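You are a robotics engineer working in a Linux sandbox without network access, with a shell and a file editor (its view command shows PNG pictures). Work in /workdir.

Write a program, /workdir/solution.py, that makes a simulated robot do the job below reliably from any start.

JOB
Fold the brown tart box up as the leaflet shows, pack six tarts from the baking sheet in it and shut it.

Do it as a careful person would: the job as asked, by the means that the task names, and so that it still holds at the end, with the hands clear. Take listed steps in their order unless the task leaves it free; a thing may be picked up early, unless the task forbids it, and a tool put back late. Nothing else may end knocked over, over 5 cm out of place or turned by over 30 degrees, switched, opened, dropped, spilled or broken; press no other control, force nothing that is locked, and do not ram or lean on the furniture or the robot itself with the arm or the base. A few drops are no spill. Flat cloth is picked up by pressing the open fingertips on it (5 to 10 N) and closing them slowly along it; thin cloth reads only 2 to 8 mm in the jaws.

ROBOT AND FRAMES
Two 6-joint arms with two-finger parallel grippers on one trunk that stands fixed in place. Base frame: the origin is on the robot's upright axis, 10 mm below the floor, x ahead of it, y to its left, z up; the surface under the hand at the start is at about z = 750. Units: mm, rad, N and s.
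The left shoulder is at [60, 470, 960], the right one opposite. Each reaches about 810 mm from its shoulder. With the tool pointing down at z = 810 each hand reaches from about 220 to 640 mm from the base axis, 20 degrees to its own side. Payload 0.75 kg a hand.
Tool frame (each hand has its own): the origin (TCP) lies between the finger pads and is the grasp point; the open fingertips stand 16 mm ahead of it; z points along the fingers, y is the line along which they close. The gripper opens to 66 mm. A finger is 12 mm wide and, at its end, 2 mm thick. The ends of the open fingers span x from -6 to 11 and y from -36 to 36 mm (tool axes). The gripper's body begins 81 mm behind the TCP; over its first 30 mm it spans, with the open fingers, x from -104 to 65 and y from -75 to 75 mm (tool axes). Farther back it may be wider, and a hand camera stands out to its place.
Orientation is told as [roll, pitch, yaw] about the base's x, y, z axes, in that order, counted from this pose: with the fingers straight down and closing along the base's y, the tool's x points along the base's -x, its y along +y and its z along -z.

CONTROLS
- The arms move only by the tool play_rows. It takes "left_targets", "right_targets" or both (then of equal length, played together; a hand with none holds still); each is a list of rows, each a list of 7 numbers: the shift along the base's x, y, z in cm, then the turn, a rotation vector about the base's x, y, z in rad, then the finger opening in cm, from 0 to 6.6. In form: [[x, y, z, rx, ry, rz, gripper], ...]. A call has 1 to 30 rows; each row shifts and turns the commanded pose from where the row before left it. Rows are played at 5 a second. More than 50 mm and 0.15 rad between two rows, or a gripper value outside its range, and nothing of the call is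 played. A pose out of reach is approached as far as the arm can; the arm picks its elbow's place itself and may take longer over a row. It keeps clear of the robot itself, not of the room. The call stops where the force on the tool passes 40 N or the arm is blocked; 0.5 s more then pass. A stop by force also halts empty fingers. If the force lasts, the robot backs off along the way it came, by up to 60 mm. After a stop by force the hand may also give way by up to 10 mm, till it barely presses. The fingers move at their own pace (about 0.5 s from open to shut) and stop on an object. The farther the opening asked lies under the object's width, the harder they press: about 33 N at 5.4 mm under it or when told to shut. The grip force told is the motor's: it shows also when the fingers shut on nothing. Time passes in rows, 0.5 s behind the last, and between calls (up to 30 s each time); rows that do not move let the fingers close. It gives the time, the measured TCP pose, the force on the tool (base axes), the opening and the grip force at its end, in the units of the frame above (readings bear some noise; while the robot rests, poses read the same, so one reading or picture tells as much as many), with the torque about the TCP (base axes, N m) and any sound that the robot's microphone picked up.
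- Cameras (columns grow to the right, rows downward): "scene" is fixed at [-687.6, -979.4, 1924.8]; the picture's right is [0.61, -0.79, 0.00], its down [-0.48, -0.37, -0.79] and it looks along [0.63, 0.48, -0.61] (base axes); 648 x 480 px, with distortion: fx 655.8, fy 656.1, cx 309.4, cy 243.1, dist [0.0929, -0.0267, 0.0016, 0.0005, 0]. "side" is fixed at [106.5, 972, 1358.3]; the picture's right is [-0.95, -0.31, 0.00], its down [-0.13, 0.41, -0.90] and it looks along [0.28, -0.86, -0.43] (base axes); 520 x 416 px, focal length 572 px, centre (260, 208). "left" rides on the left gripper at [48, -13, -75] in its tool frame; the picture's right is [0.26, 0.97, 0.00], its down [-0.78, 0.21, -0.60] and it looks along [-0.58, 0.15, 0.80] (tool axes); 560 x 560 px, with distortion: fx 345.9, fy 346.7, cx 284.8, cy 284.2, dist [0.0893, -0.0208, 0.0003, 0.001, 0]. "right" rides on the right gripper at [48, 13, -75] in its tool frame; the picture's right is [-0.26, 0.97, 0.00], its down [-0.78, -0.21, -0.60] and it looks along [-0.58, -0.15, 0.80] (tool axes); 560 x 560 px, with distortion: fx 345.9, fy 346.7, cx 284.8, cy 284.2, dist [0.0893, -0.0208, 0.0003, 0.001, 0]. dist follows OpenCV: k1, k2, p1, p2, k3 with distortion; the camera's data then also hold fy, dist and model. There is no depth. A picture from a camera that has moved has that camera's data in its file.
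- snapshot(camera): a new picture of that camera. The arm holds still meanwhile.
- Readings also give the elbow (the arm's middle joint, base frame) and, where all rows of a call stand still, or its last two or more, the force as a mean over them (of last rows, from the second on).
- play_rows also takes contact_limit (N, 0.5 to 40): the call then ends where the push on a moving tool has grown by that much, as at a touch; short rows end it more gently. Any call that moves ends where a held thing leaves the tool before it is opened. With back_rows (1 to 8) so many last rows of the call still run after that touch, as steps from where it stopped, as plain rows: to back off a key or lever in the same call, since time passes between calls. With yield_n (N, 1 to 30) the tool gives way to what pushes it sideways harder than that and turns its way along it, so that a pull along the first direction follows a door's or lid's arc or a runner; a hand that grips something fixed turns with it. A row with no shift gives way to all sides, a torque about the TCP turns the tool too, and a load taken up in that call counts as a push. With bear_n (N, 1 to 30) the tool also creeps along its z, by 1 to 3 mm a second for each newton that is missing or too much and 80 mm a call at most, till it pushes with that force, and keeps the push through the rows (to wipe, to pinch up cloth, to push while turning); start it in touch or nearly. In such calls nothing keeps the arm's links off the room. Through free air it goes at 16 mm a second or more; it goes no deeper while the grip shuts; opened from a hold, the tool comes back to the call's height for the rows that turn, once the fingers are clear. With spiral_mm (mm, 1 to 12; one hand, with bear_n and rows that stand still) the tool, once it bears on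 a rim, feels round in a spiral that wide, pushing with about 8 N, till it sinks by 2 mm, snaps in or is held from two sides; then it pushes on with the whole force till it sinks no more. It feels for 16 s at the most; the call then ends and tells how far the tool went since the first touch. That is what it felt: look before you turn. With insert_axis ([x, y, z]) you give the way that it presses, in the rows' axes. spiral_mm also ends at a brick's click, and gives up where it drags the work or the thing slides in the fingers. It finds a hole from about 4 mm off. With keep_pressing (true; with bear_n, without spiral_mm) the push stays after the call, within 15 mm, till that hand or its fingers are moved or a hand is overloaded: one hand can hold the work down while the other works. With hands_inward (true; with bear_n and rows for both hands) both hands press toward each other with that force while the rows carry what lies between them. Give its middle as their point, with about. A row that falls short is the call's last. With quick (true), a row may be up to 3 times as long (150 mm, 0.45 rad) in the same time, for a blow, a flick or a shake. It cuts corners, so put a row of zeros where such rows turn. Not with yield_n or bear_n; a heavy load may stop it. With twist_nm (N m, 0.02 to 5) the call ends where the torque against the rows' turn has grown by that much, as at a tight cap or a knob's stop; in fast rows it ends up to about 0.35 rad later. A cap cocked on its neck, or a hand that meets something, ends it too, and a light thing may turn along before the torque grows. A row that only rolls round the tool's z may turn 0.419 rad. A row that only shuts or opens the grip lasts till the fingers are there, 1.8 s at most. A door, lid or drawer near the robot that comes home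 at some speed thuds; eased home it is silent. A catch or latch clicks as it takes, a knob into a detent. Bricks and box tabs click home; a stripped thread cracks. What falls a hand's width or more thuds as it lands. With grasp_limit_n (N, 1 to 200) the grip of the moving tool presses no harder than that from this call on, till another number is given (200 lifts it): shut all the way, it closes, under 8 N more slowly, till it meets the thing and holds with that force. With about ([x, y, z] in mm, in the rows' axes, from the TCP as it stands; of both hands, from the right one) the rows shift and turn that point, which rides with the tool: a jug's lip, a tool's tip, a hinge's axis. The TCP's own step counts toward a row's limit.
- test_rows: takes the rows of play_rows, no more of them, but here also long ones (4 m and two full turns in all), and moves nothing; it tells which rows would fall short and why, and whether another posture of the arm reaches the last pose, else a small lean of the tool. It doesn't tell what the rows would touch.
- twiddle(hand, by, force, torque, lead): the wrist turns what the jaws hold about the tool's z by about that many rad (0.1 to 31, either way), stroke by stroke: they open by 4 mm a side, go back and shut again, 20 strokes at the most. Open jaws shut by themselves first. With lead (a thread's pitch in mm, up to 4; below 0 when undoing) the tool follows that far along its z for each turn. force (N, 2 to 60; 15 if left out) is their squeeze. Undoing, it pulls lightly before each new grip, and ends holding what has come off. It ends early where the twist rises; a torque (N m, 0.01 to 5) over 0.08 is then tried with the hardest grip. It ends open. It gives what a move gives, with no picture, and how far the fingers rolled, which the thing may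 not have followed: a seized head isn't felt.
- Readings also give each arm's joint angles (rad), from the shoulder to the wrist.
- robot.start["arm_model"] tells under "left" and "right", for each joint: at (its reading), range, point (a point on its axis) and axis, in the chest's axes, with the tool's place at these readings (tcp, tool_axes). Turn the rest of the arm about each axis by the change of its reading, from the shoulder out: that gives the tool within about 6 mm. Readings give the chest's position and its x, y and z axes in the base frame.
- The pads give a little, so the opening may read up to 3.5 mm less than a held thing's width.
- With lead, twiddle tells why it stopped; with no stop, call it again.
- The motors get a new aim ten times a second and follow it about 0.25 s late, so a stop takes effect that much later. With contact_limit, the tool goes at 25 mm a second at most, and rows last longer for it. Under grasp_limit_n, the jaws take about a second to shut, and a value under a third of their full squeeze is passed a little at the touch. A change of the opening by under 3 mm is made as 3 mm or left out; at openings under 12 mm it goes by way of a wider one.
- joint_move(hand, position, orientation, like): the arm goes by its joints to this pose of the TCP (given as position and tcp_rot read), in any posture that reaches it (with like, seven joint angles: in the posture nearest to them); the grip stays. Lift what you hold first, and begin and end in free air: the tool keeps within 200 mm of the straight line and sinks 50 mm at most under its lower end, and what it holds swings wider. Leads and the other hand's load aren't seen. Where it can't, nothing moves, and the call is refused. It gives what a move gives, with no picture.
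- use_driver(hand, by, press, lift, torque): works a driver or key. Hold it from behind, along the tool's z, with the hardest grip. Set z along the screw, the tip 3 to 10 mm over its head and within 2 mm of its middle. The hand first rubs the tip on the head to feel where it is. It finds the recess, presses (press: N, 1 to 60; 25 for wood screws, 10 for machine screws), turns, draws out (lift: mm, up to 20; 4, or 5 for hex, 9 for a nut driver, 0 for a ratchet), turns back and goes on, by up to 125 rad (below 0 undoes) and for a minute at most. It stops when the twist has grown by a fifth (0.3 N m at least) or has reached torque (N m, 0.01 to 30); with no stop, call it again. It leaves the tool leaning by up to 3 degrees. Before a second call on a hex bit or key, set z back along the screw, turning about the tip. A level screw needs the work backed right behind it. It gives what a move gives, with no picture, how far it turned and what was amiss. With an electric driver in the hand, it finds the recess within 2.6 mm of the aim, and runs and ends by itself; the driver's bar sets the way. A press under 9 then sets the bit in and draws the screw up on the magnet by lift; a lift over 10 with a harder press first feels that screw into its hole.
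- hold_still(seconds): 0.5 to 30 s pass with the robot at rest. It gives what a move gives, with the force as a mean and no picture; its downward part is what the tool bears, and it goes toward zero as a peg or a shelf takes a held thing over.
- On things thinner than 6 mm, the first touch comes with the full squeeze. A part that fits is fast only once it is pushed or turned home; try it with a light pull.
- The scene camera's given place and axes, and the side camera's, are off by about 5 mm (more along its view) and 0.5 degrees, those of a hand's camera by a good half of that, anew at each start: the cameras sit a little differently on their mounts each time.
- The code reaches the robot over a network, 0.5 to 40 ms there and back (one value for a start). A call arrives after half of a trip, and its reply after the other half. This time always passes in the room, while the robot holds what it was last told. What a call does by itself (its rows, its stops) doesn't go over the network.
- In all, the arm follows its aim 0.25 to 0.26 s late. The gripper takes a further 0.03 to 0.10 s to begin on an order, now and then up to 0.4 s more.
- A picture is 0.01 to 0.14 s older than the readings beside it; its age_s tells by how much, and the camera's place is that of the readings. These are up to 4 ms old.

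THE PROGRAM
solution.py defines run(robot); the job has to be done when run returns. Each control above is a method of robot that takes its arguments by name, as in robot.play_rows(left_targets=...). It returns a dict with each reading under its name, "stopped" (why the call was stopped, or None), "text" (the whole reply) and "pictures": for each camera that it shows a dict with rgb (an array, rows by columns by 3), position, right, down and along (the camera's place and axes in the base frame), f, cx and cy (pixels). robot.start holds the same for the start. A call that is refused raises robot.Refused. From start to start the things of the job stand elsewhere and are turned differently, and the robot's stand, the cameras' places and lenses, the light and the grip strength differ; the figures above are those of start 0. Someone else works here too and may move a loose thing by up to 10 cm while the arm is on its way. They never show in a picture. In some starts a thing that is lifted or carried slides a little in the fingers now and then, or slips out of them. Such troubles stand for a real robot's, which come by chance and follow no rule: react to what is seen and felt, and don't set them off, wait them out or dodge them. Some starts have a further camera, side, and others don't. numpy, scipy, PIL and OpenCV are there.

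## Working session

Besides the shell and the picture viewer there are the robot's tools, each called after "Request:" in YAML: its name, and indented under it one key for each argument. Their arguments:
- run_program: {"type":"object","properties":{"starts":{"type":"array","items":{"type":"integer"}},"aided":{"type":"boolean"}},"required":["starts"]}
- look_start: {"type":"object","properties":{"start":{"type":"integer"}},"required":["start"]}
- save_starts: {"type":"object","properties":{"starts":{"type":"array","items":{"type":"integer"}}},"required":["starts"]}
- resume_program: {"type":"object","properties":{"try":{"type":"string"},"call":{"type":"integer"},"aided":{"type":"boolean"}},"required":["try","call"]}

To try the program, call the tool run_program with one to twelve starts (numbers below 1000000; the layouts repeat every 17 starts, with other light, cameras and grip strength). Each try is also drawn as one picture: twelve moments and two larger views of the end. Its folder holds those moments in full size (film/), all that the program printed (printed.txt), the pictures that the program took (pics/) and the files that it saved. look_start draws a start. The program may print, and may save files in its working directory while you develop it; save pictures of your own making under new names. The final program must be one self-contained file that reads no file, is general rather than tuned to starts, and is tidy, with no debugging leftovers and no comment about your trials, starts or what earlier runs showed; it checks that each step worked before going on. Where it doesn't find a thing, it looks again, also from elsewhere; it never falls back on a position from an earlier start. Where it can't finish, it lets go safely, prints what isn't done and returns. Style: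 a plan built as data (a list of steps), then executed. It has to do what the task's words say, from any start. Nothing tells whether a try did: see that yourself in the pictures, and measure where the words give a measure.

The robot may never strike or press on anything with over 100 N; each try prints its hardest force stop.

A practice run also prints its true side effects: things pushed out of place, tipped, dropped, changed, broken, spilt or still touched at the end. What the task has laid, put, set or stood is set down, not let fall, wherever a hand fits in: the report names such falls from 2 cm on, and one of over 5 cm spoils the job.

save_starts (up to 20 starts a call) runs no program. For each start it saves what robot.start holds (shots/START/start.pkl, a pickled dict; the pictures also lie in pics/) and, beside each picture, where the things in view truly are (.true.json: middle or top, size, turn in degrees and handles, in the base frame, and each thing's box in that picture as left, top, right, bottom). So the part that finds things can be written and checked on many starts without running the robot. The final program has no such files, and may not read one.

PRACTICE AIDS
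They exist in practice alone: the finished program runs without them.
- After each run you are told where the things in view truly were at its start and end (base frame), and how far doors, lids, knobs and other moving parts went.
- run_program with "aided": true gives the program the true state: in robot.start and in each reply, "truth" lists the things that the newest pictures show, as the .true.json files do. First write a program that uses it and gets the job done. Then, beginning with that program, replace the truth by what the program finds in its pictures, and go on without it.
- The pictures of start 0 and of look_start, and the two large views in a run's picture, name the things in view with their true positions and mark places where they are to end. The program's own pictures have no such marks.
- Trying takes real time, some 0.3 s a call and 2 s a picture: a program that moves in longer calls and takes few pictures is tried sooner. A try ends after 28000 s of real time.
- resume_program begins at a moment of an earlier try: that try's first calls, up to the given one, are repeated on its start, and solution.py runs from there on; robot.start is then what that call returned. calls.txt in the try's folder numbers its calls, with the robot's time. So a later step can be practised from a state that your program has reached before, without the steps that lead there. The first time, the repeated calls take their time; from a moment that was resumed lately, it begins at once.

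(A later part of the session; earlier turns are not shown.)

Request:
run_program:
  starts: [28,30,66,68,69,70,77,78,80,84,89,93]
  aided: true

```text
start 28: the program ran to its end; ended at 2613 s after 1613 calls; force stops 3, the hardest at 40 N; side effects: none; picture: runs/089_start28/film.png
truly, at the start (base frame, mm): brown tart box middle [341.0, -203.0, 746.0], turned 167.0 degrees; tart middle [506.0, 239.0, 759.0], turned 75.0 degrees; brown tart box inside top [341.0, -205.0, 748.0], turned 167.0 degrees; tart middle [477.0, 158.0, 759.0], turned 1.0 degrees; tart middle [406.0, 184.0, 759.0], turned -36.0 degrees; tart middle [435.0, 265.0, 759.0], turned 38.0 degrees; tart middle [449.0, 78.0, 759.0], turned -73.0 degrees; tart middle [377.0, 103.0, 759.0], turned -110.0 degrees; brown tart box front wall middle [366.0, -99.0, 746.0], turned to -0.0 degrees (shut 90.0, open 0.0); brown tart box wall top middle [372.0, -70.0, 746.0], turned to -0.0 degrees (shut 90.0, open 0.0); brown tart box inner wall middle [379.0, -43.0, 746.0], turned to -0.0 degrees (shut 90.0, open 0.0); brown tart box right front ear middle [237.0, -68.0, 746.0], turned to -0.0 degrees (shut 90.0, open 0.0); brown tart box right side middle [213.0, -173.0, 746.0], turned to 0.0 degrees (shut 90.0, open 0.0); brown tart box left front ear middle [494.0, -128.0, 746.0], turned to -0.0 degrees (shut 90.0, open 0.0); baking sheet middle [442.0, 171.0, 750.0], turned -20.0 degrees; brown tart box left side middle [470.0, -233.0, 746.0], turned to 0.0 degrees (shut 90.0, open 0.0)
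truly, at the end (base frame, mm): brown tart box middle [329.0, -52.0, 746.0], turned 176.0 degrees; tart middle [387.0, -95.0, 758.0], turned -120.0 degrees; brown tart box inside top [329.0, -54.0, 748.0], turned 176.0 degrees; tart middle [265.0, -82.0, 758.0], turned -114.0 degrees; tart middle [326.0, -85.0, 758.0], turned 38.0 degrees; tart middle [389.0, -30.0, 758.0], turned 85.0 degrees; tart middle [273.0, -23.0, 758.0], turned -9.0 degrees; tart middle [330.0, -27.0, 758.0], turned -73.0 degrees; tart box leaflet middle [683.0, -337.0, 877.0], turned -96.0 degrees; brown tart box left back ear middle [401.0, -137.0, 772.0], turned to 89.6 degrees (shut 90.0, open 0.0); brown tart box back wall middle [323.0, -135.0, 772.0], turned to 87.6 degrees (shut 90.0, open 0.0); brown tart box left lid wing middle [431.0, -65.0, 775.0], turned to 89.5 degrees (shut 90.0, open 0.0); brown tart box left side middle [436.0, -61.0, 772.0], turned to 89.5 degrees (shut 90.0, open 0.0); brown tart box lid middle [329.0, -60.0, 795.0], turned to 93.8 degrees (shut 90.0, open 0.0); brown tart box right back ear middle [246.0, -125.0, 771.0], turned to 89.5 degrees (shut 90.0, open 0.0); baking sheet middle [442.0, 171.0, 750.0], turned -20.0 degrees
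truly, parts that move: brown tart box front wall turns from 90 (shut) to 0 (open) degrees: -0 at the start, -0.3 to 90.6 on the way, 89.5 at the end; brown tart box wall top turns from 90 (shut) to 0 (open) degrees: -0 at the start, -1.7 to 80.4 on the way, 80.4 at the end; brown tart box inner wall turns from 90 (shut) to 0 (open) degrees: -0 at the start, -0 to 143.3 on the way, 98.7 at the end; brown tart box right front ear turns from 90 (shut) to 0 (open) degrees: -0 at the start, -31.1 to 146.5 on the way, 89.6 at the end; brown tart box right side turns from 90 (shut) to 0 (open) degrees: 0 at the start, 0 to 147.6 on the way, 90.6 at the end; brown tart box left front ear turns from 90 (shut) to 0 (open) degrees: -0 at the start, -38 to 139.3 on the way, 89.6 at the end; brown tart box left side turns from 90 (shut) to 0 (open) degrees: 0 at the start, 0 to 149.1 on the way, 89.5 at the end; brown tart box back wall turns from 90 (shut) to 0 (open) degrees: -0 at the start, -0.3 to 90.5 on the way, 87.6 at the end

start 30: the program ran to its end; ended at 2585 s after 1610 calls; force stops 2, the hardest at 40 N; side effects: none; picture: runs/089_start30/film.png
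truly, at the start (base frame, mm): brown tart box middle [447.0, -168.0, 733.0], turned 175.0 degrees; tart middle [484.0, 215.0, 745.0], turned 15.0 degrees; brown tart box inside top [447.0, -169.0, 734.0], turned 175.0 degrees; tart middle [492.0, 292.0, 745.0], turned 89.0 degrees; tart middle [477.0, 138.0, 745.0], turned -59.0 degrees; tart middle [406.0, 300.0, 745.0], turned 52.0 degrees; tart middle [391.0, 146.0, 745.0], turned -96.0 degrees; tart middle [399.0, 223.0, 745.0], turned -22.0 degrees; baking sheet middle [441.0, 219.0, 736.0], turned -6.0 degrees; brown tart box right front ear middle [326.0, -48.0, 733.0], turned to -0.0 degrees (shut 90.0, open 0.0); brown tart box right side middle [316.0, -155.0, 733.0], turned to 0.0 degrees (shut 90.0, open 0.0); brown tart box front wall middle [457.0, -61.0, 733.0], turned to -0.0 degrees (shut 90.0, open 0.0); brown tart box wall top middle [460.0, -32.0, 733.0], turned to -0.0 degrees (shut 90.0, open 0.0); brown tart box inner wall middle [463.0, -4.0, 733.0], turned to -0.0 degrees (shut 90.0, open 0.0); brown tart box right back ear middle [306.0, -261.0, 733.0], turned to 0.0 degrees (shut 90.0, open 0.0); brown tart box back wall middle [437.0, -274.0, 733.0], turned to -0.0 degrees (shut 90.0, open 0.0)
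truly, at the end (base frame, mm): brown tart box middle [357.0, -37.0, 733.0], turned 180.0 degrees; tart middle [417.0, -74.0, 745.0], turned 89.0 degrees; brown tart box inside top [357.0, -39.0, 734.0], turned 180.0 degrees; tart middle [298.0, -71.0, 745.0], turned -27.0 degrees; tart middle [359.0, -72.0, 745.0], turned -12.0 degrees; tart middle [416.0, -11.0, 745.0], turned 15.0 degrees; tart middle [298.0, -10.0, 745.0], turned -58.0 degrees; tart middle [356.0, -10.0, 745.0], turned -85.0 degrees; brown tart box left back ear middle [434.0, -116.0, 759.0], turned to 89.7 degrees (shut 90.0, open 0.0); brown tart box back wall middle [356.0, -120.0, 759.0], turned to 87.5 degrees (shut 90.0, open 0.0); baking sheet middle [441.0, 219.0, 736.0], turned -6.0 degrees; brown tart box left lid wing middle [458.0, -42.0, 764.0], turned to 90.5 degrees (shut 90.0, open 0.0); brown tart box left side middle [463.0, -38.0, 759.0], turned to 89.3 degrees (shut 90.0, open 0.0); brown tart box lid middle [357.0, -44.0, 784.0], turned to 92.8 degrees (shut 90.0, open 0.0); brown tart box right back ear middle [279.0, -115.0, 758.0], turned to 89.5 degrees (shut 90.0, open 0.0); tart box leaflet middle [796.0, -169.0, 864.0], turned -69.0 degrees
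truly, parts that move: brown tart box right front ear turns from 90 (shut) to 0 (open) degrees: -0 at the start, -66.5 to 145.7 on the way, 89.6 at the end; brown tart box right side turns from 90 (shut) to 0 (open) degrees: 0 at the start, 0 to 157.3 on the way, 91.3 at the end; brown tart box front wall turns from 90 (shut) to 0 (open) degrees: -0 at the start, -0.2 to 90.9 on the way, 89.5 at the end; brown tart box wall top turns from 90 (shut) to 0 (open) degrees: -0 at the start, -0.9 to 80.6 on the way, 79.8 at the end; brown tart box inner wall turns from 90 (shut) to 0 (open) degrees: -0 at the start, -0 to 146.4 on the way, 99.2 at the end; brown tart box right back ear turns from 90 (shut) to 0 (open) degrees: 0 at the start, -66.5 to 158.1 on the way, 89.5 at the end; brown tart box back wall turns from 90 (shut) to 0 (open) degrees: -0 at the start, -0.4 to 90.5 on the way, 87.5 at the end; brown tart box right lid wing turns from 90 (shut) to 0 (open) degrees: 0 at the start, 0 to 156.7 on the way, 89.9 at the end

start 66: the program ran to its end; ended at 2930 s after 1872 calls; force stops 2, the hardest at 40 N; side effects: none; picture: runs/089_start66/film.png
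truly, at the start (base frame, mm): brown tart box middle [346.0, -71.0, 735.0], turned 162.0 degrees; tart middle [367.0, 355.0, 749.0], turned 88.0 degrees; brown tart box inside top [346.0, -73.0, 737.0], turned 162.0 degrees; tart middle [274.0, 240.0, 749.0], turned -124.0 degrees; tart middle [426.0, 307.0, 749.0], turned 51.0 degrees; tart middle [333.0, 192.0, 749.0], turned -161.0 degrees; tart middle [320.0, 298.0, 749.0], turned 162.0 degrees; tart middle [380.0, 250.0, 749.0], turned 125.0 degrees; brown tart box right front ear middle [254.0, 72.0, 735.0], turned to -0.0 degrees (shut 90.0, open 0.0); brown tart box front wall middle [379.0, 31.0, 735.0], turned to -0.0 degrees (shut 90.0, open 0.0); brown tart box right side middle [220.0, -30.0, 735.0], turned to 0.0 degrees (shut 90.0, open 0.0); brown tart box wall top middle [388.0, 59.0, 735.0], turned to -0.0 degrees (shut 90.0, open 0.0); brown tart box inner wall middle [397.0, 86.0, 735.0], turned to -0.0 degrees (shut 90.0, open 0.0); brown tart box right back ear middle [188.0, -132.0, 735.0], turned to 0.0 degrees (shut 90.0, open 0.0); baking sheet middle [350.0, 274.0, 739.0], turned 141.0 degrees; brown tart box back wall middle [313.0, -173.0, 735.0], turned to -0.0 degrees (shut 90.0, open 0.0)
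truly, at the end (base frame, mm): brown tart box middle [357.0, -34.0, 735.0], turned 179.0 degrees; tart middle [416.0, -71.0, 748.0], turned -83.0 degrees; brown tart box inside top [357.0, -36.0, 737.0], turned 179.0 degrees; tart middle [294.0, -68.0, 748.0], turned 74.0 degrees; tart middle [355.0, -68.0, 748.0], turned 165.0 degrees; tart middle [420.0, -9.0, 748.0], turned 88.0 degrees; tart middle [298.0, -6.0, 748.0], turned 52.0 degrees; tart middle [357.0, -9.0, 748.0], turned -161.0 degrees; baking sheet middle [350.0, 277.0, 739.0], turned 141.0 degrees; brown tart box left back ear middle [435.0, -113.0, 761.0], turned to 89.7 degrees (shut 90.0, open 0.0); brown tart box back wall middle [356.0, -117.0, 761.0], turned to 87.6 degrees (shut 90.0, open 0.0); brown tart box left lid wing middle [460.0, -39.0, 765.0], turned to 88.3 degrees (shut 90.0, open 0.0); tart box leaflet middle [691.0, -65.0, 867.0], turned -66.0 degrees; brown tart box left side middle [464.0, -35.0, 761.0], turned to 89.5 degrees (shut 90.0, open 0.0); brown tart box right back ear middle [279.0, -111.0, 761.0], turned to 89.5 degrees (shut 90.0, open 0.0); brown tart box lid middle [357.0, -41.0, 785.0], turned to 93.7 degrees (shut 90.0, open 0.0)
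truly, parts that move: brown tart box right front ear turns from 90 (shut) to 0 (open) degrees: -0 at the start, -53.7 to 149.1 on the way, 89.6 at the end; brown tart box front wall turns from 90 (shut) to 0 (open) degrees: -0 at the start, -0.1 to 90.6 on the way, 89.5 at the end; brown tart box right side turns from 90 (shut) to 0 (open) degrees: 0 at the start, 0 to 154 on the way, 90.3 at the end; brown tart box wall top turns from 90 (shut) to 0 (open) degrees: -0 at the start, -0.5 to 80.7 on the way, 80 at the end; brown tart box inner wall turns from 90 (shut) to 0 (open) degrees: -0 at the start, -0 to 143.5 on the way, 99.1 at the end; brown tart box right back ear turns from 90 (shut) to 0 (open) degrees: 0 at the start, -53.6 to 162.5 on the way, 89.5 at the end; brown tart box back wall turns from 90 (shut) to 0 (open) degrees: -0 at the start, -0.1 to 90.6 on the way, 87.6 at the end; brown tart box lid turns from 90 (shut) to 0 (open) degrees: 0 at the start, -0.6 to 93.7 on the way, 93.7 at the end

start 68: the program ran to its end; ended at 3022 s after 1885 calls; force stops 2, the hardest at 43 N; side effects: none; picture: runs/089_start68/film.png
truly, at the start (base frame, mm): brown tart box middle [293.0, -236.0, 751.0], turned 176.0 degrees; tart middle [535.0, 5.0, 764.0], turned -140.0 degrees; brown tart box inside top [293.0, -238.0, 753.0], turned 176.0 degrees; tart middle [558.0, 77.0, 764.0], turned 146.0 degrees; tart middle [460.0, 29.0, 764.0], turned -103.0 degrees; tart middle [506.0, 173.0, 764.0], turned 109.0 degrees; tart middle [483.0, 101.0, 764.0], turned -177.0 degrees; tart middle [581.0, 149.0, 764.0], turned 72.0 degrees; brown tart box left front ear middle [433.0, -139.0, 751.0], turned to -0.0 degrees (shut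 90.0, open 0.0); brown tart box front wall middle [301.0, -129.0, 751.0], turned to -0.0 degrees (shut 90.0, open 0.0); brown tart box left side middle [425.0, -246.0, 751.0], turned to 0.0 degrees (shut 90.0, open 0.0); brown tart box wall top middle [303.0, -101.0, 751.0], turned to -0.0 degrees (shut 90.0, open 0.0); brown tart box inner wall middle [305.0, -72.0, 751.0], turned to -0.0 degrees (shut 90.0, open 0.0); brown tart box left back ear middle [417.0, -352.0, 751.0], turned to 0.0 degrees (shut 90.0, open 0.0); brown tart box back wall middle [286.0, -343.0, 751.0], turned to -0.0 degrees (shut 90.0, open 0.0); brown tart box right front ear middle [169.0, -120.0, 751.0], turned to -0.0 degrees (shut 90.0, open 0.0)
truly, at the end (base frame, mm): brown tart box middle [311.0, -95.0, 751.0], turned -173.0 degrees; tart middle [379.0, -124.0, 763.0], turned -92.0 degrees; brown tart box inside top [312.0, -96.0, 753.0], turned -173.0 degrees; tart middle [254.0, -139.0, 763.0], turned 50.0 degrees; tart middle [321.0, -131.0, 763.0], turned -164.0 degrees; tart middle [367.0, -61.0, 763.0], turned 53.0 degrees; tart middle [247.0, -79.0, 763.0], turned 77.0 degrees; tart middle [312.0, -67.0, 763.0], turned -79.0 degrees; tart box leaflet middle [722.0, -305.0, 883.0], turned -101.0 degrees; brown tart box left back ear middle [399.0, -163.0, 777.0], turned to 89.5 degrees (shut 90.0, open 0.0); brown tart box back wall middle [322.0, -177.0, 777.0], turned to 87.7 degrees (shut 90.0, open 0.0); brown tart box left lid wing middle [413.0, -86.0, 780.0], turned to 90.1 degrees (shut 90.0, open 0.0); brown tart box lid middle [312.0, -102.0, 800.0], turned to 94.1 degrees (shut 90.0, open 0.0); brown tart box left side middle [417.0, -81.0, 777.0], turned to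 90.2 degrees (shut 90.0, open 0.0); brown tart box right side middle [206.0, -108.0, 777.0], turned to 90.5 degrees (shut 90.0, open 0.0); brown tart box left front ear middle [378.0, -7.0, 777.0], turned to 89.6 degrees (shut 90.0, open 0.0)
truly, parts that move: brown tart box left front ear turns from 90 (shut) to 0 (open) degrees: -0 at the start, -43.5 to 135.4 on the way, 89.6 at the end; brown tart box front wall turns from 90 (shut) to 0 (open) degrees: -0 at the start, -0.4 to 90.6 on the way, 89.5 at the end; brown tart box left side turns from 90 (shut) to 0 (open) degrees: 0 at the start, 0 to 150.6 on the way, 90.2 at the end; brown tart box wall top turns from 90 (shut) to 0 (open) degrees: -0 at the start, -1.3 to 81 on the way, 80.3 at the end; brown tart box inner wall turns from 90 (shut) to 0 (open) degrees: -0 at the start, -0 to 146.8 on the way, 98.7 at the end; brown tart box left back ear turns from 90 (shut) to 0 (open) degrees: 0 at the start, -43.5 to 168.2 on the way, 89.5 at the end; brown tart box back wall turns from 90 (shut) to 0 (open) degrees: -0 at the start, -0.3 to 89.7 on the way, 87.7 at the end; brown tart box right front ear turns from 90 (shut) to 0 (open) degrees: -0 at the start, -30.1 to 148.9 on the way, 89.6 at the end

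start 69: the program ran to its end; ended at 2835 s after 1766 calls; force stops 0; side effects: none; picture: runs/089_start69/film.png
truly, at the start (base frame, mm): brown tart box middle [304.0, -207.0, 732.0], turned 179.0 degrees; tart middle [448.0, 218.0, 745.0], turned 49.0 degrees; brown tart box inside top [304.0, -208.0, 734.0], turned 179.0 degrees; tart middle [373.0, 202.0, 745.0], turned 123.0 degrees; tart middle [314.0, 110.0, 745.0], turned 160.0 degrees; tart middle [464.0, 141.0, 745.0], turned 12.0 degrees; tart middle [298.0, 186.0, 745.0], turned -163.0 degrees; tart middle [389.0, 126.0, 745.0], turned 86.0 degrees; brown tart box front wall middle [306.0, -99.0, 732.0], turned to -0.0 degrees (shut 90.0, open 0.0); brown tart box wall top middle [307.0, -70.0, 732.0], turned to -0.0 degrees (shut 90.0, open 0.0); brown tart box inner wall middle [308.0, -42.0, 732.0], turned to -0.0 degrees (shut 90.0, open 0.0); brown tart box left front ear middle [438.0, -102.0, 732.0], turned to -0.0 degrees (shut 90.0, open 0.0); brown tart box left side middle [436.0, -209.0, 732.0], turned to 0.0 degrees (shut 90.0, open 0.0); brown tart box right front ear middle [174.0, -96.0, 732.0], turned to -0.0 degrees (shut 90.0, open 0.0); brown tart box right side middle [172.0, -204.0, 732.0], turned to 0.0 degrees (shut 90.0, open 0.0); baking sheet middle [381.0, 164.0, 736.0], turned 102.0 degrees
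truly, at the end (base frame, mm): brown tart box middle [379.0, -38.0, 732.0], turned -175.0 degrees; tart middle [442.0, -71.0, 744.0], turned 139.0 degrees; brown tart box inside top [379.0, -39.0, 734.0], turned -175.0 degrees; tart middle [322.0, -79.0, 744.0], turned 15.0 degrees; tart middle [386.0, -74.0, 744.0], turned 69.0 degrees; tart middle [437.0, -8.0, 744.0], turned 112.0 degrees; tart middle [321.0, -19.0, 744.0], turned 22.0 degrees; tart middle [379.0, -15.0, 744.0], turned 117.0 degrees; tart box leaflet middle [671.0, -212.0, 863.0], turned -87.0 degrees; brown tart box left back ear middle [464.0, -108.0, 758.0], turned to 89.7 degrees (shut 90.0, open 0.0); brown tart box back wall middle [387.0, -120.0, 758.0], turned to 87.7 degrees (shut 90.0, open 0.0); brown tart box left lid wing middle [481.0, -33.0, 760.0], turned to 89.8 degrees (shut 90.0, open 0.0); baking sheet middle [381.0, 164.0, 736.0], turned 102.0 degrees; brown tart box left side middle [485.0, -28.0, 758.0], turned to 89.7 degrees (shut 90.0, open 0.0); brown tart box lid middle [380.0, -45.0, 780.0], turned to 94.7 degrees (shut 90.0, open 0.0); brown tart box wall top middle [372.0, 41.0, 784.0], turned to 80.3 degrees (shut 90.0, open 0.0)
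truly, parts that move: brown tart box front wall turns from 90 (shut) to 0 (open) degrees: -0 at the start, -0.1 to 91.3 on the way, 89.5 at the end; brown tart box wall top turns from 90 (shut) to 0 (open) degrees: -0 at the start, -0.4 to 81.2 on the way, 80.3 at the end; brown tart box inner wall turns from 90 (shut) to 0 (open) degrees: -0 at the start, -0 to 137.5 on the way, 98.8 at the end; brown tart box left front ear turns from 90 (shut) to 0 (open) degrees: -0 at the start, -13 to 138.9 on the way, 89.6 at the end; brown tart box left side turns from 90 (shut) to 0 (open) degrees: 0 at the start, 0 to 140.8 on the way, 89.7 at the end; brown tart box right front ear turns from 90 (shut) to 0 (open) degrees: -0 at the start, -27.9 to 146.2 on the way, 89.6 at the end; brown tart box right side turns from 90 (shut) to 0 (open) degrees: 0 at the start, 0 to 146.8 on the way, 90.7 at the end; brown tart box back wall turns from 90 (shut) to 0 (open) degrees: -0 at the start, -0.1 to 90.1 on the way, 87.7 at the end

start 70: the program ran to its end; ended at 2815 s after 1710 calls; force stops 1, the hardest at 42 N; side effects: none; picture: runs/089_start70/film.png
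truly, at the start (base frame, mm): brown tart box middle [328.0, -305.0, 740.0], turned 156.0 degrees; tart middle [569.0, 31.0, 754.0], turned -89.0 degrees; brown tart box inside top [328.0, -306.0, 741.0], turned 156.0 degrees; tart middle [503.0, -11.0, 754.0], turned -52.0 degrees; tart middle [421.0, 117.0, 754.0], turned 160.0 degrees; tart middle [528.0, 95.0, 754.0], turned -163.0 degrees; tart middle [462.0, 53.0, 754.0], turned -126.0 degrees; tart middle [486.0, 159.0, 754.0], turned 123.0 degrees; brown tart box front wall middle [371.0, -206.0, 740.0], turned to -0.0 degrees (shut 90.0, open 0.0); brown tart box wall top middle [383.0, -180.0, 740.0], turned to -0.0 degrees (shut 90.0, open 0.0); brown tart box inner wall middle [394.0, -154.0, 740.0], turned to -0.0 degrees (shut 90.0, open 0.0); brown tart box left front ear middle [492.0, -259.0, 740.0], turned to -0.0 degrees (shut 90.0, open 0.0); brown tart box left side middle [450.0, -357.0, 740.0], turned to 0.0 degrees (shut 90.0, open 0.0); tart box leaflet middle [644.0, -345.0, 871.0], turned -92.0 degrees; brown tart box right front ear middle [250.0, -153.0, 740.0], turned to -0.0 degrees (shut 90.0, open 0.0); baking sheet middle [495.0, 74.0, 744.0], turned -147.0 degrees
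truly, at the end (base frame, mm): brown tart box middle [319.0, -68.0, 740.0], turned -179.0 degrees; tart middle [381.0, -105.0, 752.0], turned 128.0 degrees; brown tart box inside top [320.0, -70.0, 741.0], turned -179.0 degrees; tart middle [258.0, -104.0, 752.0], turned 154.0 degrees; tart middle [320.0, -102.0, 752.0], turned -153.0 degrees; tart middle [375.0, -42.0, 752.0], turned -130.0 degrees; tart middle [257.0, -43.0, 752.0], turned -100.0 degrees; tart middle [317.0, -40.0, 752.0], turned 168.0 degrees; tart box leaflet middle [644.0, -345.0, 871.0], turned -92.0 degrees; brown tart box left back ear middle [398.0, -145.0, 765.0], turned to 89.5 degrees (shut 90.0, open 0.0); brown tart box back wall middle [321.0, -150.0, 765.0], turned to 87.7 degrees (shut 90.0, open 0.0); brown tart box left lid wing middle [421.0, -71.0, 769.0], turned to 90.4 degrees (shut 90.0, open 0.0); brown tart box left side middle [426.0, -66.0, 765.0], turned to 90.6 degrees (shut 90.0, open 0.0); brown tart box lid middle [320.0, -75.0, 789.0], turned to 93.8 degrees (shut 90.0, open 0.0); brown tart box right lid wing middle [221.0, -73.0, 769.0], turned to 99.1 degrees (shut 90.0, open 0.0); brown tart box left front ear middle [395.0, 12.0, 765.0], turned to 89.6 degrees (shut 90.0, open 0.0)
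truly, parts that move: brown tart box front wall turns from 90 (shut) to 0 (open) degrees: -0 at the start, -0.6 to 90.6 on the way, 89.5 at the end; brown tart box wall top turns from 90 (shut) to 0 (open) degrees: -0 at the start, -1.9 to 81.1 on the way, 80.7 at the end; brown tart box inner wall turns from 90 (shut) to 0 (open) degrees: -0 at the start, -0 to 141.4 on the way, 98.4 at the end; brown tart box left front ear turns from 90 (shut) to 0 (open) degrees: -0 at the start, -26.7 to 131.6 on the way, 89.6 at the end; brown tart box left side turns from 90 (shut) to 0 (open) degrees: 0 at the start, 0 to 145.8 on the way, 90.6 at the end; brown tart box right front ear turns from 90 (shut) to 0 (open) degrees: -0 at the start, -33.5 to 148.3 on the way, 89.6 at the end; brown tart box right side turns from 90 (shut) to 0 (open) degrees: 0 at the start, 0 to 148.1 on the way, 89.9 at the end; brown tart box back wall turns from 90 (shut) to 0 (open) degrees: -0 at the start, -0.1 to 90.6 on the way, 87.7 at the end

start 77: the program ran to its end; ended at 2544 s after 1539 calls; force stops 4, the hardest at 40 N; side effects: none; picture: runs/089_start77/film.png
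truly, at the start (base frame, mm): brown tart box middle [338.0, -264.0, 744.0], turned -152.0 degrees; tart middle [428.0, 162.0, 757.0], turned -171.0 degrees; brown tart box inside top [339.0, -266.0, 746.0], turned -152.0 degrees; tart middle [325.0, 196.0, 757.0], turned 152.0 degrees; tart middle [397.0, 229.0, 757.0], turned 115.0 degrees; tart middle [356.0, 129.0, 757.0], turned -134.0 degrees; tart middle [459.0, 95.0, 757.0], turned -97.0 degrees; tart middle [386.0, 61.0, 757.0], turned -60.0 degrees; brown tart box front wall middle [289.0, -169.0, 744.0], turned to -0.0 degrees (shut 90.0, open 0.0); brown tart box wall top middle [275.0, -144.0, 744.0], turned to -0.0 degrees (shut 90.0, open 0.0); brown tart box inner wall middle [262.0, -119.0, 744.0], turned to -0.0 degrees (shut 90.0, open 0.0); brown tart box left front ear middle [405.0, -108.0, 744.0], turned to -0.0 degrees (shut 90.0, open 0.0); brown tart box left side middle [455.0, -203.0, 744.0], turned to 0.0 degrees (shut 90.0, open 0.0); brown tart box right front ear middle [172.0, -230.0, 744.0], turned to -0.0 degrees (shut 90.0, open 0.0); brown tart box right side middle [221.0, -326.0, 744.0], turned to 0.0 degrees (shut 90.0, open 0.0); brown tart box back wall middle [388.0, -359.0, 744.0], turned to -0.0 degrees (shut 90.0, open 0.0)
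truly, at the end (base frame, mm): brown tart box middle [335.0, -104.0, 744.0], turned 178.0 degrees; tart middle [395.0, -147.0, 756.0], turned -160.0 degrees; brown tart box inside top [335.0, -106.0, 746.0], turned 178.0 degrees; tart middle [273.0, -137.0, 756.0], turned 36.0 degrees; tart middle [336.0, -147.0, 756.0], turned -160.0 degrees; tart middle [396.0, -85.0, 756.0], turned 144.0 degrees; tart middle [279.0, -78.0, 756.0], turned -100.0 degrees; tart middle [335.0, -77.0, 756.0], turned 11.0 degrees; brown tart box left back ear middle [410.0, -185.0, 770.0], turned to 89.5 degrees (shut 90.0, open 0.0); brown tart box back wall middle [332.0, -187.0, 770.0], turned to 87.7 degrees (shut 90.0, open 0.0); tart box leaflet middle [738.0, -245.0, 875.0], turned -84.0 degrees; brown tart box left lid wing middle [437.0, -112.0, 772.0], turned to 88.2 degrees (shut 90.0, open 0.0); brown tart box left side middle [441.0, -108.0, 770.0], turned to 89.9 degrees (shut 90.0, open 0.0); brown tart box lid middle [335.0, -111.0, 792.0], turned to 94.8 degrees (shut 90.0, open 0.0); baking sheet middle [392.0, 146.0, 748.0], turned -156.0 degrees; brown tart box right lid wing middle [233.0, -106.0, 772.0], turned to 89.6 degrees (shut 90.0, open 0.0)
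truly, parts that move: brown tart box front wall turns from 90 (shut) to 0 (open) degrees: -0 at the start, -0.1 to 90.7 on the way, 89.5 at the end; brown tart box wall top turns from 90 (shut) to 0 (open) degrees: -0 at the start, -0.4 to 81.8 on the way, 80.2 at the end; brown tart box inner wall turns from 90 (shut) to 0 (open) degrees: -0 at the start, -0 to 138.3 on the way, 98.9 at the end; brown tart box left front ear turns from 90 (shut) to 0 (open) degrees: -0 at the start, -22.4 to 138.1 on the way, 89.6 at the end; brown tart box left side turns from 90 (shut) to 0 (open) degrees: 0 at the start, 0 to 144.3 on the way, 89.9 at the end; brown tart box right front ear turns from 90 (shut) to 0 (open) degrees: -0 at the start, -23.6 to 149.2 on the way, 89.6 at the end; brown tart box right side turns from 90 (shut) to 0 (open) degrees: 0 at the start, 0 to 144.9 on the way, 90.4 at the end; brown tart box back wall turns from 90 (shut) to 0 (open) degrees: -0 at the start, -1.1 to 90.3 on the way, 87.7 at the end

start 78: the program ran to its end; ended at 2449 s after 1447 calls; force stops 2, the hardest at 40 N; side effects: none; picture: runs/089_start78/film.png
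truly, at the start (base frame, mm): brown tart box middle [362.0, -92.0, 747.0], turned -152.0 degrees; tart middle [402.0, 257.0, 760.0], turned -14.0 degrees; brown tart box inside top [363.0, -94.0, 748.0], turned -152.0 degrees; tart middle [283.0, 237.0, 760.0], turned -125.0 degrees; tart middle [450.0, 326.0, 760.0], turned 60.0 degrees; tart middle [331.0, 306.0, 760.0], turned -51.0 degrees; tart middle [378.0, 375.0, 760.0], turned 23.0 degrees; tart middle [354.0, 187.0, 760.0], turned -88.0 degrees; brown tart box wall top middle [299.0, 29.0, 747.0], turned to -0.0 degrees (shut 90.0, open 0.0); brown tart box front wall middle [313.0, 3.0, 747.0], turned to -0.0 degrees (shut 90.0, open 0.0); brown tart box inner wall middle [286.0, 54.0, 747.0], turned to -0.0 degrees (shut 90.0, open 0.0); brown tart box right front ear middle [196.0, -58.0, 747.0], turned to -0.0 degrees (shut 90.0, open 0.0); brown tart box left front ear middle [430.0, 64.0, 747.0], turned to -0.0 degrees (shut 90.0, open 0.0); brown tart box right side middle [245.0, -153.0, 747.0], turned to 0.0 degrees (shut 90.0, open 0.0); brown tart box left side middle [480.0, -31.0, 747.0], turned to 0.0 degrees (shut 90.0, open 0.0); brown tart box back wall middle [412.0, -187.0, 747.0], turned to -0.0 degrees (shut 90.0, open 0.0)
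truly, at the end (base frame, mm): brown tart box middle [364.0, -18.0, 747.0], turned -170.0 degrees; tart middle [428.0, -42.0, 759.0], turned -21.0 degrees; brown tart box inside top [365.0, -20.0, 748.0], turned -170.0 degrees; tart middle [310.0, -59.0, 759.0], turned 166.0 degrees; tart middle [368.0, -50.0, 759.0], turned 6.0 degrees; tart middle [417.0, 19.0, 759.0], turned 32.0 degrees; tart middle [300.0, 2.0, 759.0], turned 70.0 degrees; tart middle [358.0, 12.0, 759.0], turned -78.0 degrees; tart box leaflet middle [722.0, -177.0, 878.0], turned -94.0 degrees; baking sheet middle [366.0, 281.0, 750.0], turned -35.0 degrees; brown tart box left back ear middle [455.0, -82.0, 773.0], turned to 89.7 degrees (shut 90.0, open 0.0); brown tart box back wall middle [378.0, -99.0, 772.0], turned to 87.6 degrees (shut 90.0, open 0.0); brown tart box right back ear middle [301.0, -108.0, 772.0], turned to 89.5 degrees (shut 90.0, open 0.0); brown tart box left lid wing middle [465.0, -5.0, 777.0], turned to 90.2 degrees (shut 90.0, open 0.0); brown tart box lid middle [365.0, -25.0, 797.0], turned to 93.2 degrees (shut 90.0, open 0.0); brown tart box left side middle [469.0, 0.0, 772.0], turned to 89.4 degrees (shut 90.0, open 0.0)
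truly, parts that move: brown tart box wall top turns from 90 (shut) to 0 (open) degrees: -0 at the start, -0.4 to 81.4 on the way, 80.7 at the end; brown tart box front wall turns from 90 (shut) to 0 (open) degrees: -0 at the start, -0.3 to 90.6 on the way, 89.5 at the end; brown tart box inner wall turns from 90 (shut) to 0 (open) degrees: -0 at the start, -0 to 138 on the way, 98.3 at the end; brown tart box right front ear turns from 90 (shut) to 0 (open) degrees: -0 at the start, -19.6 to 149.2 on the way, 89.6 at the end; brown tart box left front ear turns from 90 (shut) to 0 (open) degrees: -0 at the start, -23.9 to 131.9 on the way, 89.6 at the end; brown tart box right side turns from 90 (shut) to 0 (open) degrees: 0 at the start, 0 to 143 on the way, 90.8 at the end; brown tart box left side turns from 90 (shut) to 0 (open) degrees: 0 at the start, 0 to 145 on the way, 89.4 at the end; brown tart box back wall turns from 90 (shut) to 0 (open) degrees: -0 at the start, -0.2 to 90.6 on the way, 87.6 at the end

start 80: the program ran to its end; ended at 2490 s after 1536 calls; force stops 2, the hardest at 42 N; side effects: none; picture: runs/089_start80/film.png
truly, at the start (base frame, mm): brown tart box middle [403.0, -92.0, 746.0], turned 166.0 degrees; tart middle [402.0, 291.0, 759.0], turned -9.0 degrees; brown tart box inside top [402.0, -94.0, 748.0], turned 166.0 degrees; tart middle [411.0, 215.0, 759.0], turned -83.0 degrees; tart middle [486.0, 301.0, 759.0], turned 28.0 degrees; tart middle [477.0, 377.0, 759.0], turned 102.0 degrees; tart middle [495.0, 225.0, 759.0], turned -46.0 degrees; tart middle [393.0, 367.0, 759.0], turned 65.0 degrees; brown tart box right side middle [275.0, -60.0, 746.0], turned to 0.0 degrees (shut 90.0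, open 0.0); baking sheet middle [444.0, 296.0, 750.0], turned 7.0 degrees; brown tart box right front ear middle [301.0, 44.0, 746.0], turned to -0.0 degrees (shut 90.0, open 0.0); brown tart box right back ear middle [249.0, -164.0, 746.0], turned to 0.0 degrees (shut 90.0, open 0.0); brown tart box front wall middle [429.0, 12.0, 746.0], turned to -0.0 degrees (shut 90.0, open 0.0); brown tart box wall top middle [436.0, 40.0, 746.0], turned to -0.0 degrees (shut 90.0, open 0.0); brown tart box inner wall middle [442.0, 68.0, 746.0], turned to -0.0 degrees (shut 90.0, open 0.0); brown tart box back wall middle [377.0, -196.0, 746.0], turned to -0.0 degrees (shut 90.0, open 0.0)
truly, at the end (base frame, mm): brown tart box middle [350.0, -49.0, 746.0], turned -179.0 degrees; tart middle [415.0, -89.0, 758.0], turned 1.0 degrees; brown tart box inside top [350.0, -51.0, 748.0], turned -179.0 degrees; tart middle [292.0, -84.0, 758.0], turned -163.0 degrees; tart middle [353.0, -86.0, 758.0], turned 113.0 degrees; tart middle [410.0, -23.0, 758.0], turned 65.0 degrees; tart middle [291.0, -21.0, 758.0], turned 28.0 degrees; tart middle [350.0, -22.0, 758.0], turned -37.0 degrees; brown tart box left back ear middle [429.0, -127.0, 772.0], turned to 89.5 degrees (shut 90.0, open 0.0); baking sheet middle [444.0, 296.0, 750.0], turned 7.0 degrees; brown tart box back wall middle [351.0, -132.0, 772.0], turned to 87.6 degrees (shut 90.0, open 0.0); brown tart box left lid wing middle [452.0, -52.0, 775.0], turned to 90.5 degrees (shut 90.0, open 0.0); brown tart box left side middle [456.0, -48.0, 772.0], turned to 90.0 degrees (shut 90.0, open 0.0); brown tart box right back ear middle [273.0, -129.0, 772.0], turned to 89.5 degrees (shut 90.0, open 0.0); brown tart box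 lid middle [350.0, -57.0, 795.0], turned to 94.2 degrees (shut 90.0, open 0.0); tart box leaflet middle [793.0, -83.0, 878.0], turned -92.0 degrees
truly, parts that move: brown tart box right side turns from 90 (shut) to 0 (open) degrees: 0 at the start, 0 to 145.4 on the way, 89.7 at the end; brown tart box right front ear turns from 90 (shut) to 0 (open) degrees: -0 at the start, -25.4 to 149.5 on the way, 89.6 at the end; brown tart box right back ear turns from 90 (shut) to 0 (open) degrees: 0 at the start, -25.4 to 160 on the way, 89.5 at the end; brown tart box front wall turns from 90 (shut) to 0 (open) degrees: -0 at the start, -0.1 to 90.6 on the way, 89.5 at the end; brown tart box wall top turns from 90 (shut) to 0 (open) degrees: -0 at the start, -0.5 to 80.8 on the way, 80.4 at the end; brown tart box inner wall turns from 90 (shut) to 0 (open) degrees: -0 at the start, -0 to 149.3 on the way, 98.7 at the end; brown tart box back wall turns from 90 (shut) to 0 (open) degrees: -0 at the start, -0.1 to 90.4 on the way, 87.6 at the end; brown tart box right lid wing turns from 90 (shut) to 0 (open) degrees: 0 at the start, 0 to 156.5 on the way, 90.1 at the end

start 84: the program ran to its end; ended at 2773 s after 1644 calls; force stops 0; side effects: none; picture: runs/089_start84/film.png
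truly, at the start (base frame, mm): brown tart box middle [419.0, -265.0, 742.0], turned -170.0 degrees; tart middle [476.0, 145.0, 756.0], turned -79.0 degrees; brown tart box inside top [420.0, -267.0, 744.0], turned -170.0 degrees; tart middle [440.0, 40.0, 756.0], turned -116.0 degrees; tart middle [405.0, 109.0, 756.0], turned -153.0 degrees; tart middle [511.0, 77.0, 756.0], turned -42.0 degrees; tart middle [582.0, 113.0, 756.0], turned 32.0 degrees; tart middle [547.0, 181.0, 756.0], turned -5.0 degrees; brown tart box front wall middle [402.0, -160.0, 742.0], turned to -0.0 degrees (shut 90.0, open 0.0); brown tart box wall top middle [397.0, -131.0, 742.0], turned to -0.0 degrees (shut 90.0, open 0.0); brown tart box inner wall middle [392.0, -103.0, 742.0], turned to -0.0 degrees (shut 90.0, open 0.0); brown tart box right front ear middle [271.0, -181.0, 742.0], turned to -0.0 degrees (shut 90.0, open 0.0); brown tart box right side middle [289.0, -287.0, 742.0], turned to 0.0 degrees (shut 90.0, open 0.0); brown tart box left front ear middle [532.0, -137.0, 742.0], turned to -0.0 degrees (shut 90.0, open 0.0); brown tart box left side middle [550.0, -243.0, 742.0], turned to 0.0 degrees (shut 90.0, open 0.0); brown tart box back wall middle [437.0, -371.0, 742.0], turned to -0.0 degrees (shut 90.0, open 0.0)
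truly, at the end (base frame, mm): brown tart box middle [371.0, -104.0, 742.0], turned 169.0 degrees; tart middle [425.0, -155.0, 755.0], turned -63.0 degrees; brown tart box inside top [371.0, -106.0, 744.0], turned 169.0 degrees; tart middle [305.0, -136.0, 755.0], turned -75.0 degrees; tart middle [369.0, -141.0, 755.0], turned -60.0 degrees; tart middle [436.0, -91.0, 755.0], turned 176.0 degrees; tart middle [320.0, -69.0, 755.0], turned -58.0 degrees; tart middle [376.0, -79.0, 755.0], turned -117.0 degrees; brown tart box left back ear middle [433.0, -196.0, 768.0], turned to 89.5 degrees (shut 90.0, open 0.0); brown tart box back wall middle [356.0, -185.0, 768.0], turned to 87.7 degrees (shut 90.0, open 0.0); brown tart box left lid wing middle [471.0, -128.0, 770.0], turned to 88.7 degrees (shut 90.0, open 0.0); brown tart box left side middle [476.0, -124.0, 768.0], turned to 89.7 degrees (shut 90.0, open 0.0); tart box leaflet middle [787.0, -276.0, 874.0], turned -75.0 degrees; brown tart box lid middle [370.0, -111.0, 790.0], turned to 94.8 degrees (shut 90.0, open 0.0); brown tart box right back ear middle [280.0, -167.0, 768.0], turned to 89.5 degrees (shut 90.0, open 0.0); brown tart box left front ear middle [462.0, -42.0, 768.0], turned to 89.6 degrees (shut 90.0, open 0.0)
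truly, parts that move: brown tart box front wall turns from 90 (shut) to 0 (open) degrees: -0 at the start, -0.1 to 90.6 on the way, 89.5 at the end; brown tart box wall top turns from 90 (shut) to 0 (open) degrees: -0 at the start, -0.4 to 80.5 on the way, 79.5 at the end; brown tart box inner wall turns from 90 (shut) to 0 (open) degrees: -0 at the start, -0 to 136.9 on the way, 99.5 at the end; brown tart box right front ear turns from 90 (shut) to 0 (open) degrees: -0 at the start, -18.6 to 149.7 on the way, 89.6 at the end; brown tart box right side turns from 90 (shut) to 0 (open) degrees: 0 at the start, 0 to 143.5 on the way, 89.9 at the end; brown tart box left front ear turns from 90 (shut) to 0 (open) degrees: -0 at the start, -14.2 to 139.6 on the way, 89.6 at the end; brown tart box left side turns from 90 (shut) to 0 (open) degrees: 0 at the start, 0 to 141.4 on the way, 89.7 at the end; brown tart box back wall turns from 90 (shut) to 0 (open) degrees: -0 at the start, -0.3 to 90.4 on the way, 87.7 at the end

start 89: the program ran to its end; ended at 3186 s after 1794 calls; force stops 1, the hardest at 40 N; side effects: none; picture: runs/089_start89/film.png
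truly, at the start (base frame, mm): brown tart box middle [330.0, -244.0, 735.0], turned 155.0 degrees; tart middle [431.0, 163.0, 749.0], turned 138.0 degrees; brown tart box inside top [330.0, -245.0, 737.0], turned 155.0 degrees; tart middle [353.0, 201.0, 749.0], turned 175.0 degrees; tart middle [398.0, 93.0, 749.0], turned -148.0 degrees; tart middle [319.0, 131.0, 749.0], turned -111.0 degrees; tart middle [465.0, 233.0, 749.0], turned 64.0 degrees; tart middle [386.0, 271.0, 749.0], turned 101.0 degrees; brown tart box wall top middle [387.0, -120.0, 735.0], turned to -0.0 degrees (shut 90.0, open 0.0); brown tart box inner wall middle [399.0, -94.0, 735.0], turned to -0.0 degrees (shut 90.0, open 0.0); brown tart box front wall middle [375.0, -146.0, 735.0], turned to -0.0 degrees (shut 90.0, open 0.0); brown tart box right front ear middle [255.0, -91.0, 735.0], turned to -0.0 degrees (shut 90.0, open 0.0); brown tart box right side middle [210.0, -189.0, 735.0], turned to 0.0 degrees (shut 90.0, open 0.0); brown tart box left front ear middle [495.0, -201.0, 735.0], turned to -0.0 degrees (shut 90.0, open 0.0); baking sheet middle [392.0, 182.0, 739.0], turned 154.0 degrees; brown tart box left side middle [451.0, -299.0, 735.0], turned to 0.0 degrees (shut 90.0, open 0.0)
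truly, at the end (base frame, mm): brown tart box middle [331.0, -52.0, 735.0], turned 175.0 degrees; tart middle [388.0, -95.0, 748.0], turned -139.0 degrees; brown tart box inside top [331.0, -54.0, 737.0], turned 175.0 degrees; tart middle [270.0, -86.0, 748.0], turned 94.0 degrees; tart middle [327.0, -85.0, 748.0], turned 120.0 degrees; tart middle [391.0, -30.0, 748.0], turned 128.0 degrees; tart middle [274.0, -21.0, 748.0], turned 64.0 degrees; tart middle [333.0, -26.0, 748.0], turned -148.0 degrees; tart box leaflet middle [624.0, -282.0, 866.0], turned -91.0 degrees; brown tart box left back ear middle [402.0, -137.0, 761.0], turned to 89.5 degrees (shut 90.0, open 0.0); brown tart box back wall middle [324.0, -135.0, 761.0], turned to 87.6 degrees (shut 90.0, open 0.0); brown tart box left lid wing middle [433.0, -66.0, 764.0], turned to 90.2 degrees (shut 90.0, open 0.0); brown tart box left side middle [438.0, -62.0, 761.0], turned to 89.5 degrees (shut 90.0, open 0.0); baking sheet middle [392.0, 182.0, 739.0], turned 154.0 degrees; brown tart box lid middle [331.0, -59.0, 784.0], turned to 94.1 degrees (shut 90.0, open 0.0); brown tart box left front ear middle [415.0, 19.0, 761.0], turned to 89.6 degrees (shut 90.0, open 0.0)
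truly, parts that move: brown tart box wall top turns from 90 (shut) to 0 (open) degrees: -0 at the start, -0.3 to 80 on the way, 79.9 at the end; brown tart box inner wall turns from 90 (shut) to 0 (open) degrees: -0 at the start, -0 to 148.1 on the way, 99.2 at the end; brown tart box front wall turns from 90 (shut) to 0 (open) degrees: -0 at the start, -0.9 to 90.6 on the way, 89.5 at the end; brown tart box right front ear turns from 90 (shut) to 0 (open) degrees: -0 at the start, -22.9 to 132.4 on the way, 89.6 at the end; brown tart box right side turns from 90 (shut) to 0 (open) degrees: 0 at the start, 0 to 144.4 on the way, 90.2 at the end; brown tart box left front ear turns from 90 (shut) to 0 (open) degrees: -0 at the start, -31.5 to 138.3 on the way, 89.6 at the end; brown tart box left side turns from 90 (shut) to 0 (open) degrees: 0 at the start, 0 to 147.7 on the way, 89.5 at the end; brown tart box back wall turns from 90 (shut) to 0 (open) degrees: -0 at the start, -0.3 to 90.3 on the way, 87.6 at the end

start 93: the program ran to its end; ended at 2708 s after 1672 calls; force stops 4, the hardest at 40 N; side effects: none; picture: runs/089_start93/film.png
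truly, at the start (base frame, mm): brown tart box middle [441.0, -288.0, 742.0], turned -169.0 degrees; tart middle [383.0, 31.0, 755.0], turned 153.0 degrees; brown tart box inside top [441.0, -290.0, 743.0], turned -169.0 degrees; tart middle [462.0, 38.0, 755.0], turned 79.0 degrees; tart middle [535.0, 128.0, 755.0], turned 42.0 degrees; tart middle [376.0, 115.0, 755.0], turned -170.0 degrees; tart middle [542.0, 45.0, 755.0], turned 5.0 degrees; tart middle [455.0, 122.0, 755.0], turned 116.0 degrees; baking sheet middle [459.0, 80.0, 746.0], turned 95.0 degrees; brown tart box right front ear middle [290.0, -208.0, 742.0], turned to -0.0 degrees (shut 90.0, open 0.0); brown tart box inner wall middle [409.0, -127.0, 742.0], turned to -0.0 degrees (shut 90.0, open 0.0); brown tart box wall top middle [414.0, -155.0, 742.0], turned to -0.0 degrees (shut 90.0, open 0.0); brown tart box front wall middle [420.0, -183.0, 742.0], turned to -0.0 degrees (shut 90.0, open 0.0); brown tart box right side middle [311.0, -314.0, 742.0], turned to 0.0 degrees (shut 90.0, open 0.0); brown tart box left front ear middle [550.0, -157.0, 742.0], turned to -0.0 degrees (shut 90.0, open 0.0); brown tart box right back ear middle [332.0, -418.0, 742.0], turned to 0.0 degrees (shut 90.0, open 0.0)
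truly, at the end (base frame, mm): brown tart box middle [370.0, -119.0, 742.0], turned -177.0 degrees; tart middle [436.0, -156.0, 754.0], turned -180.0 degrees; brown tart box inside top [370.0, -121.0, 743.0], turned -177.0 degrees; tart middle [314.0, -163.0, 754.0], turned 53.0 degrees; tart middle [381.0, -152.0, 754.0], turned 67.0 degrees; tart middle [428.0, -95.0, 754.0], turned 55.0 degrees; tart middle [307.0, -99.0, 754.0], turned -70.0 degrees; tart middle [368.0, -95.0, 754.0], turned -165.0 degrees; tart box leaflet middle [758.0, -393.0, 873.0], turned -89.0 degrees; brown tart box left back ear middle [452.0, -193.0, 767.0], turned to 89.5 degrees (shut 90.0, open 0.0); brown tart box back wall middle [375.0, -202.0, 768.0], turned to 87.7 degrees (shut 90.0, open 0.0); brown tart box left lid wing middle [472.0, -118.0, 770.0], turned to 90.0 degrees (shut 90.0, open 0.0); brown tart box right back ear middle [297.0, -202.0, 767.0], turned to 89.5 degrees (shut 90.0, open 0.0); brown tart box left side middle [476.0, -113.0, 768.0], turned to 90.8 degrees (shut 90.0, open 0.0); brown tart box lid middle [370.0, -126.0, 790.0], turned to 94.7 degrees (shut 90.0, open 0.0); brown tart box right lid wing middle [269.0, -130.0, 770.0], turned to 92.7 degrees (shut 90.0, open 0.0)
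truly, parts that move: brown tart box right front ear turns from 90 (shut) to 0 (open) degrees: -0 at the start, -29.4 to 149.4 on the way, 89.6 at the end; brown tart box inner wall turns from 90 (shut) to 0 (open) degrees: -0 at the start, -0 to 139.6 on the way, 98.8 at the end; brown tart box wall top turns from 90 (shut) to 0 (open) degrees: -0 at the start, -1.7 to 80.7 on the way, 80.3 at the end; brown tart box front wall turns from 90 (shut) to 0 (open) degrees: -0 at the start, -0.7 to 90.6 on the way, 89.5 at the end; brown tart box right side turns from 90 (shut) to 0 (open) degrees: 0 at the start, 0 to 147 on the way, 91.2 at the end; brown tart box left front ear turns from 90 (shut) to 0 (open) degrees: -0 at the start, -27.8 to 138 on the way, 89.6 at the end; brown tart box right back ear turns from 90 (shut) to 0 (open) degrees: 0 at the start, -29.4 to 165 on the way, 89.5 at the end; brown tart box back wall turns from 90 (shut) to 0 (open) degrees: -0 at the start, -0.5 to 88.8 on the way, 87.7 at the end
```

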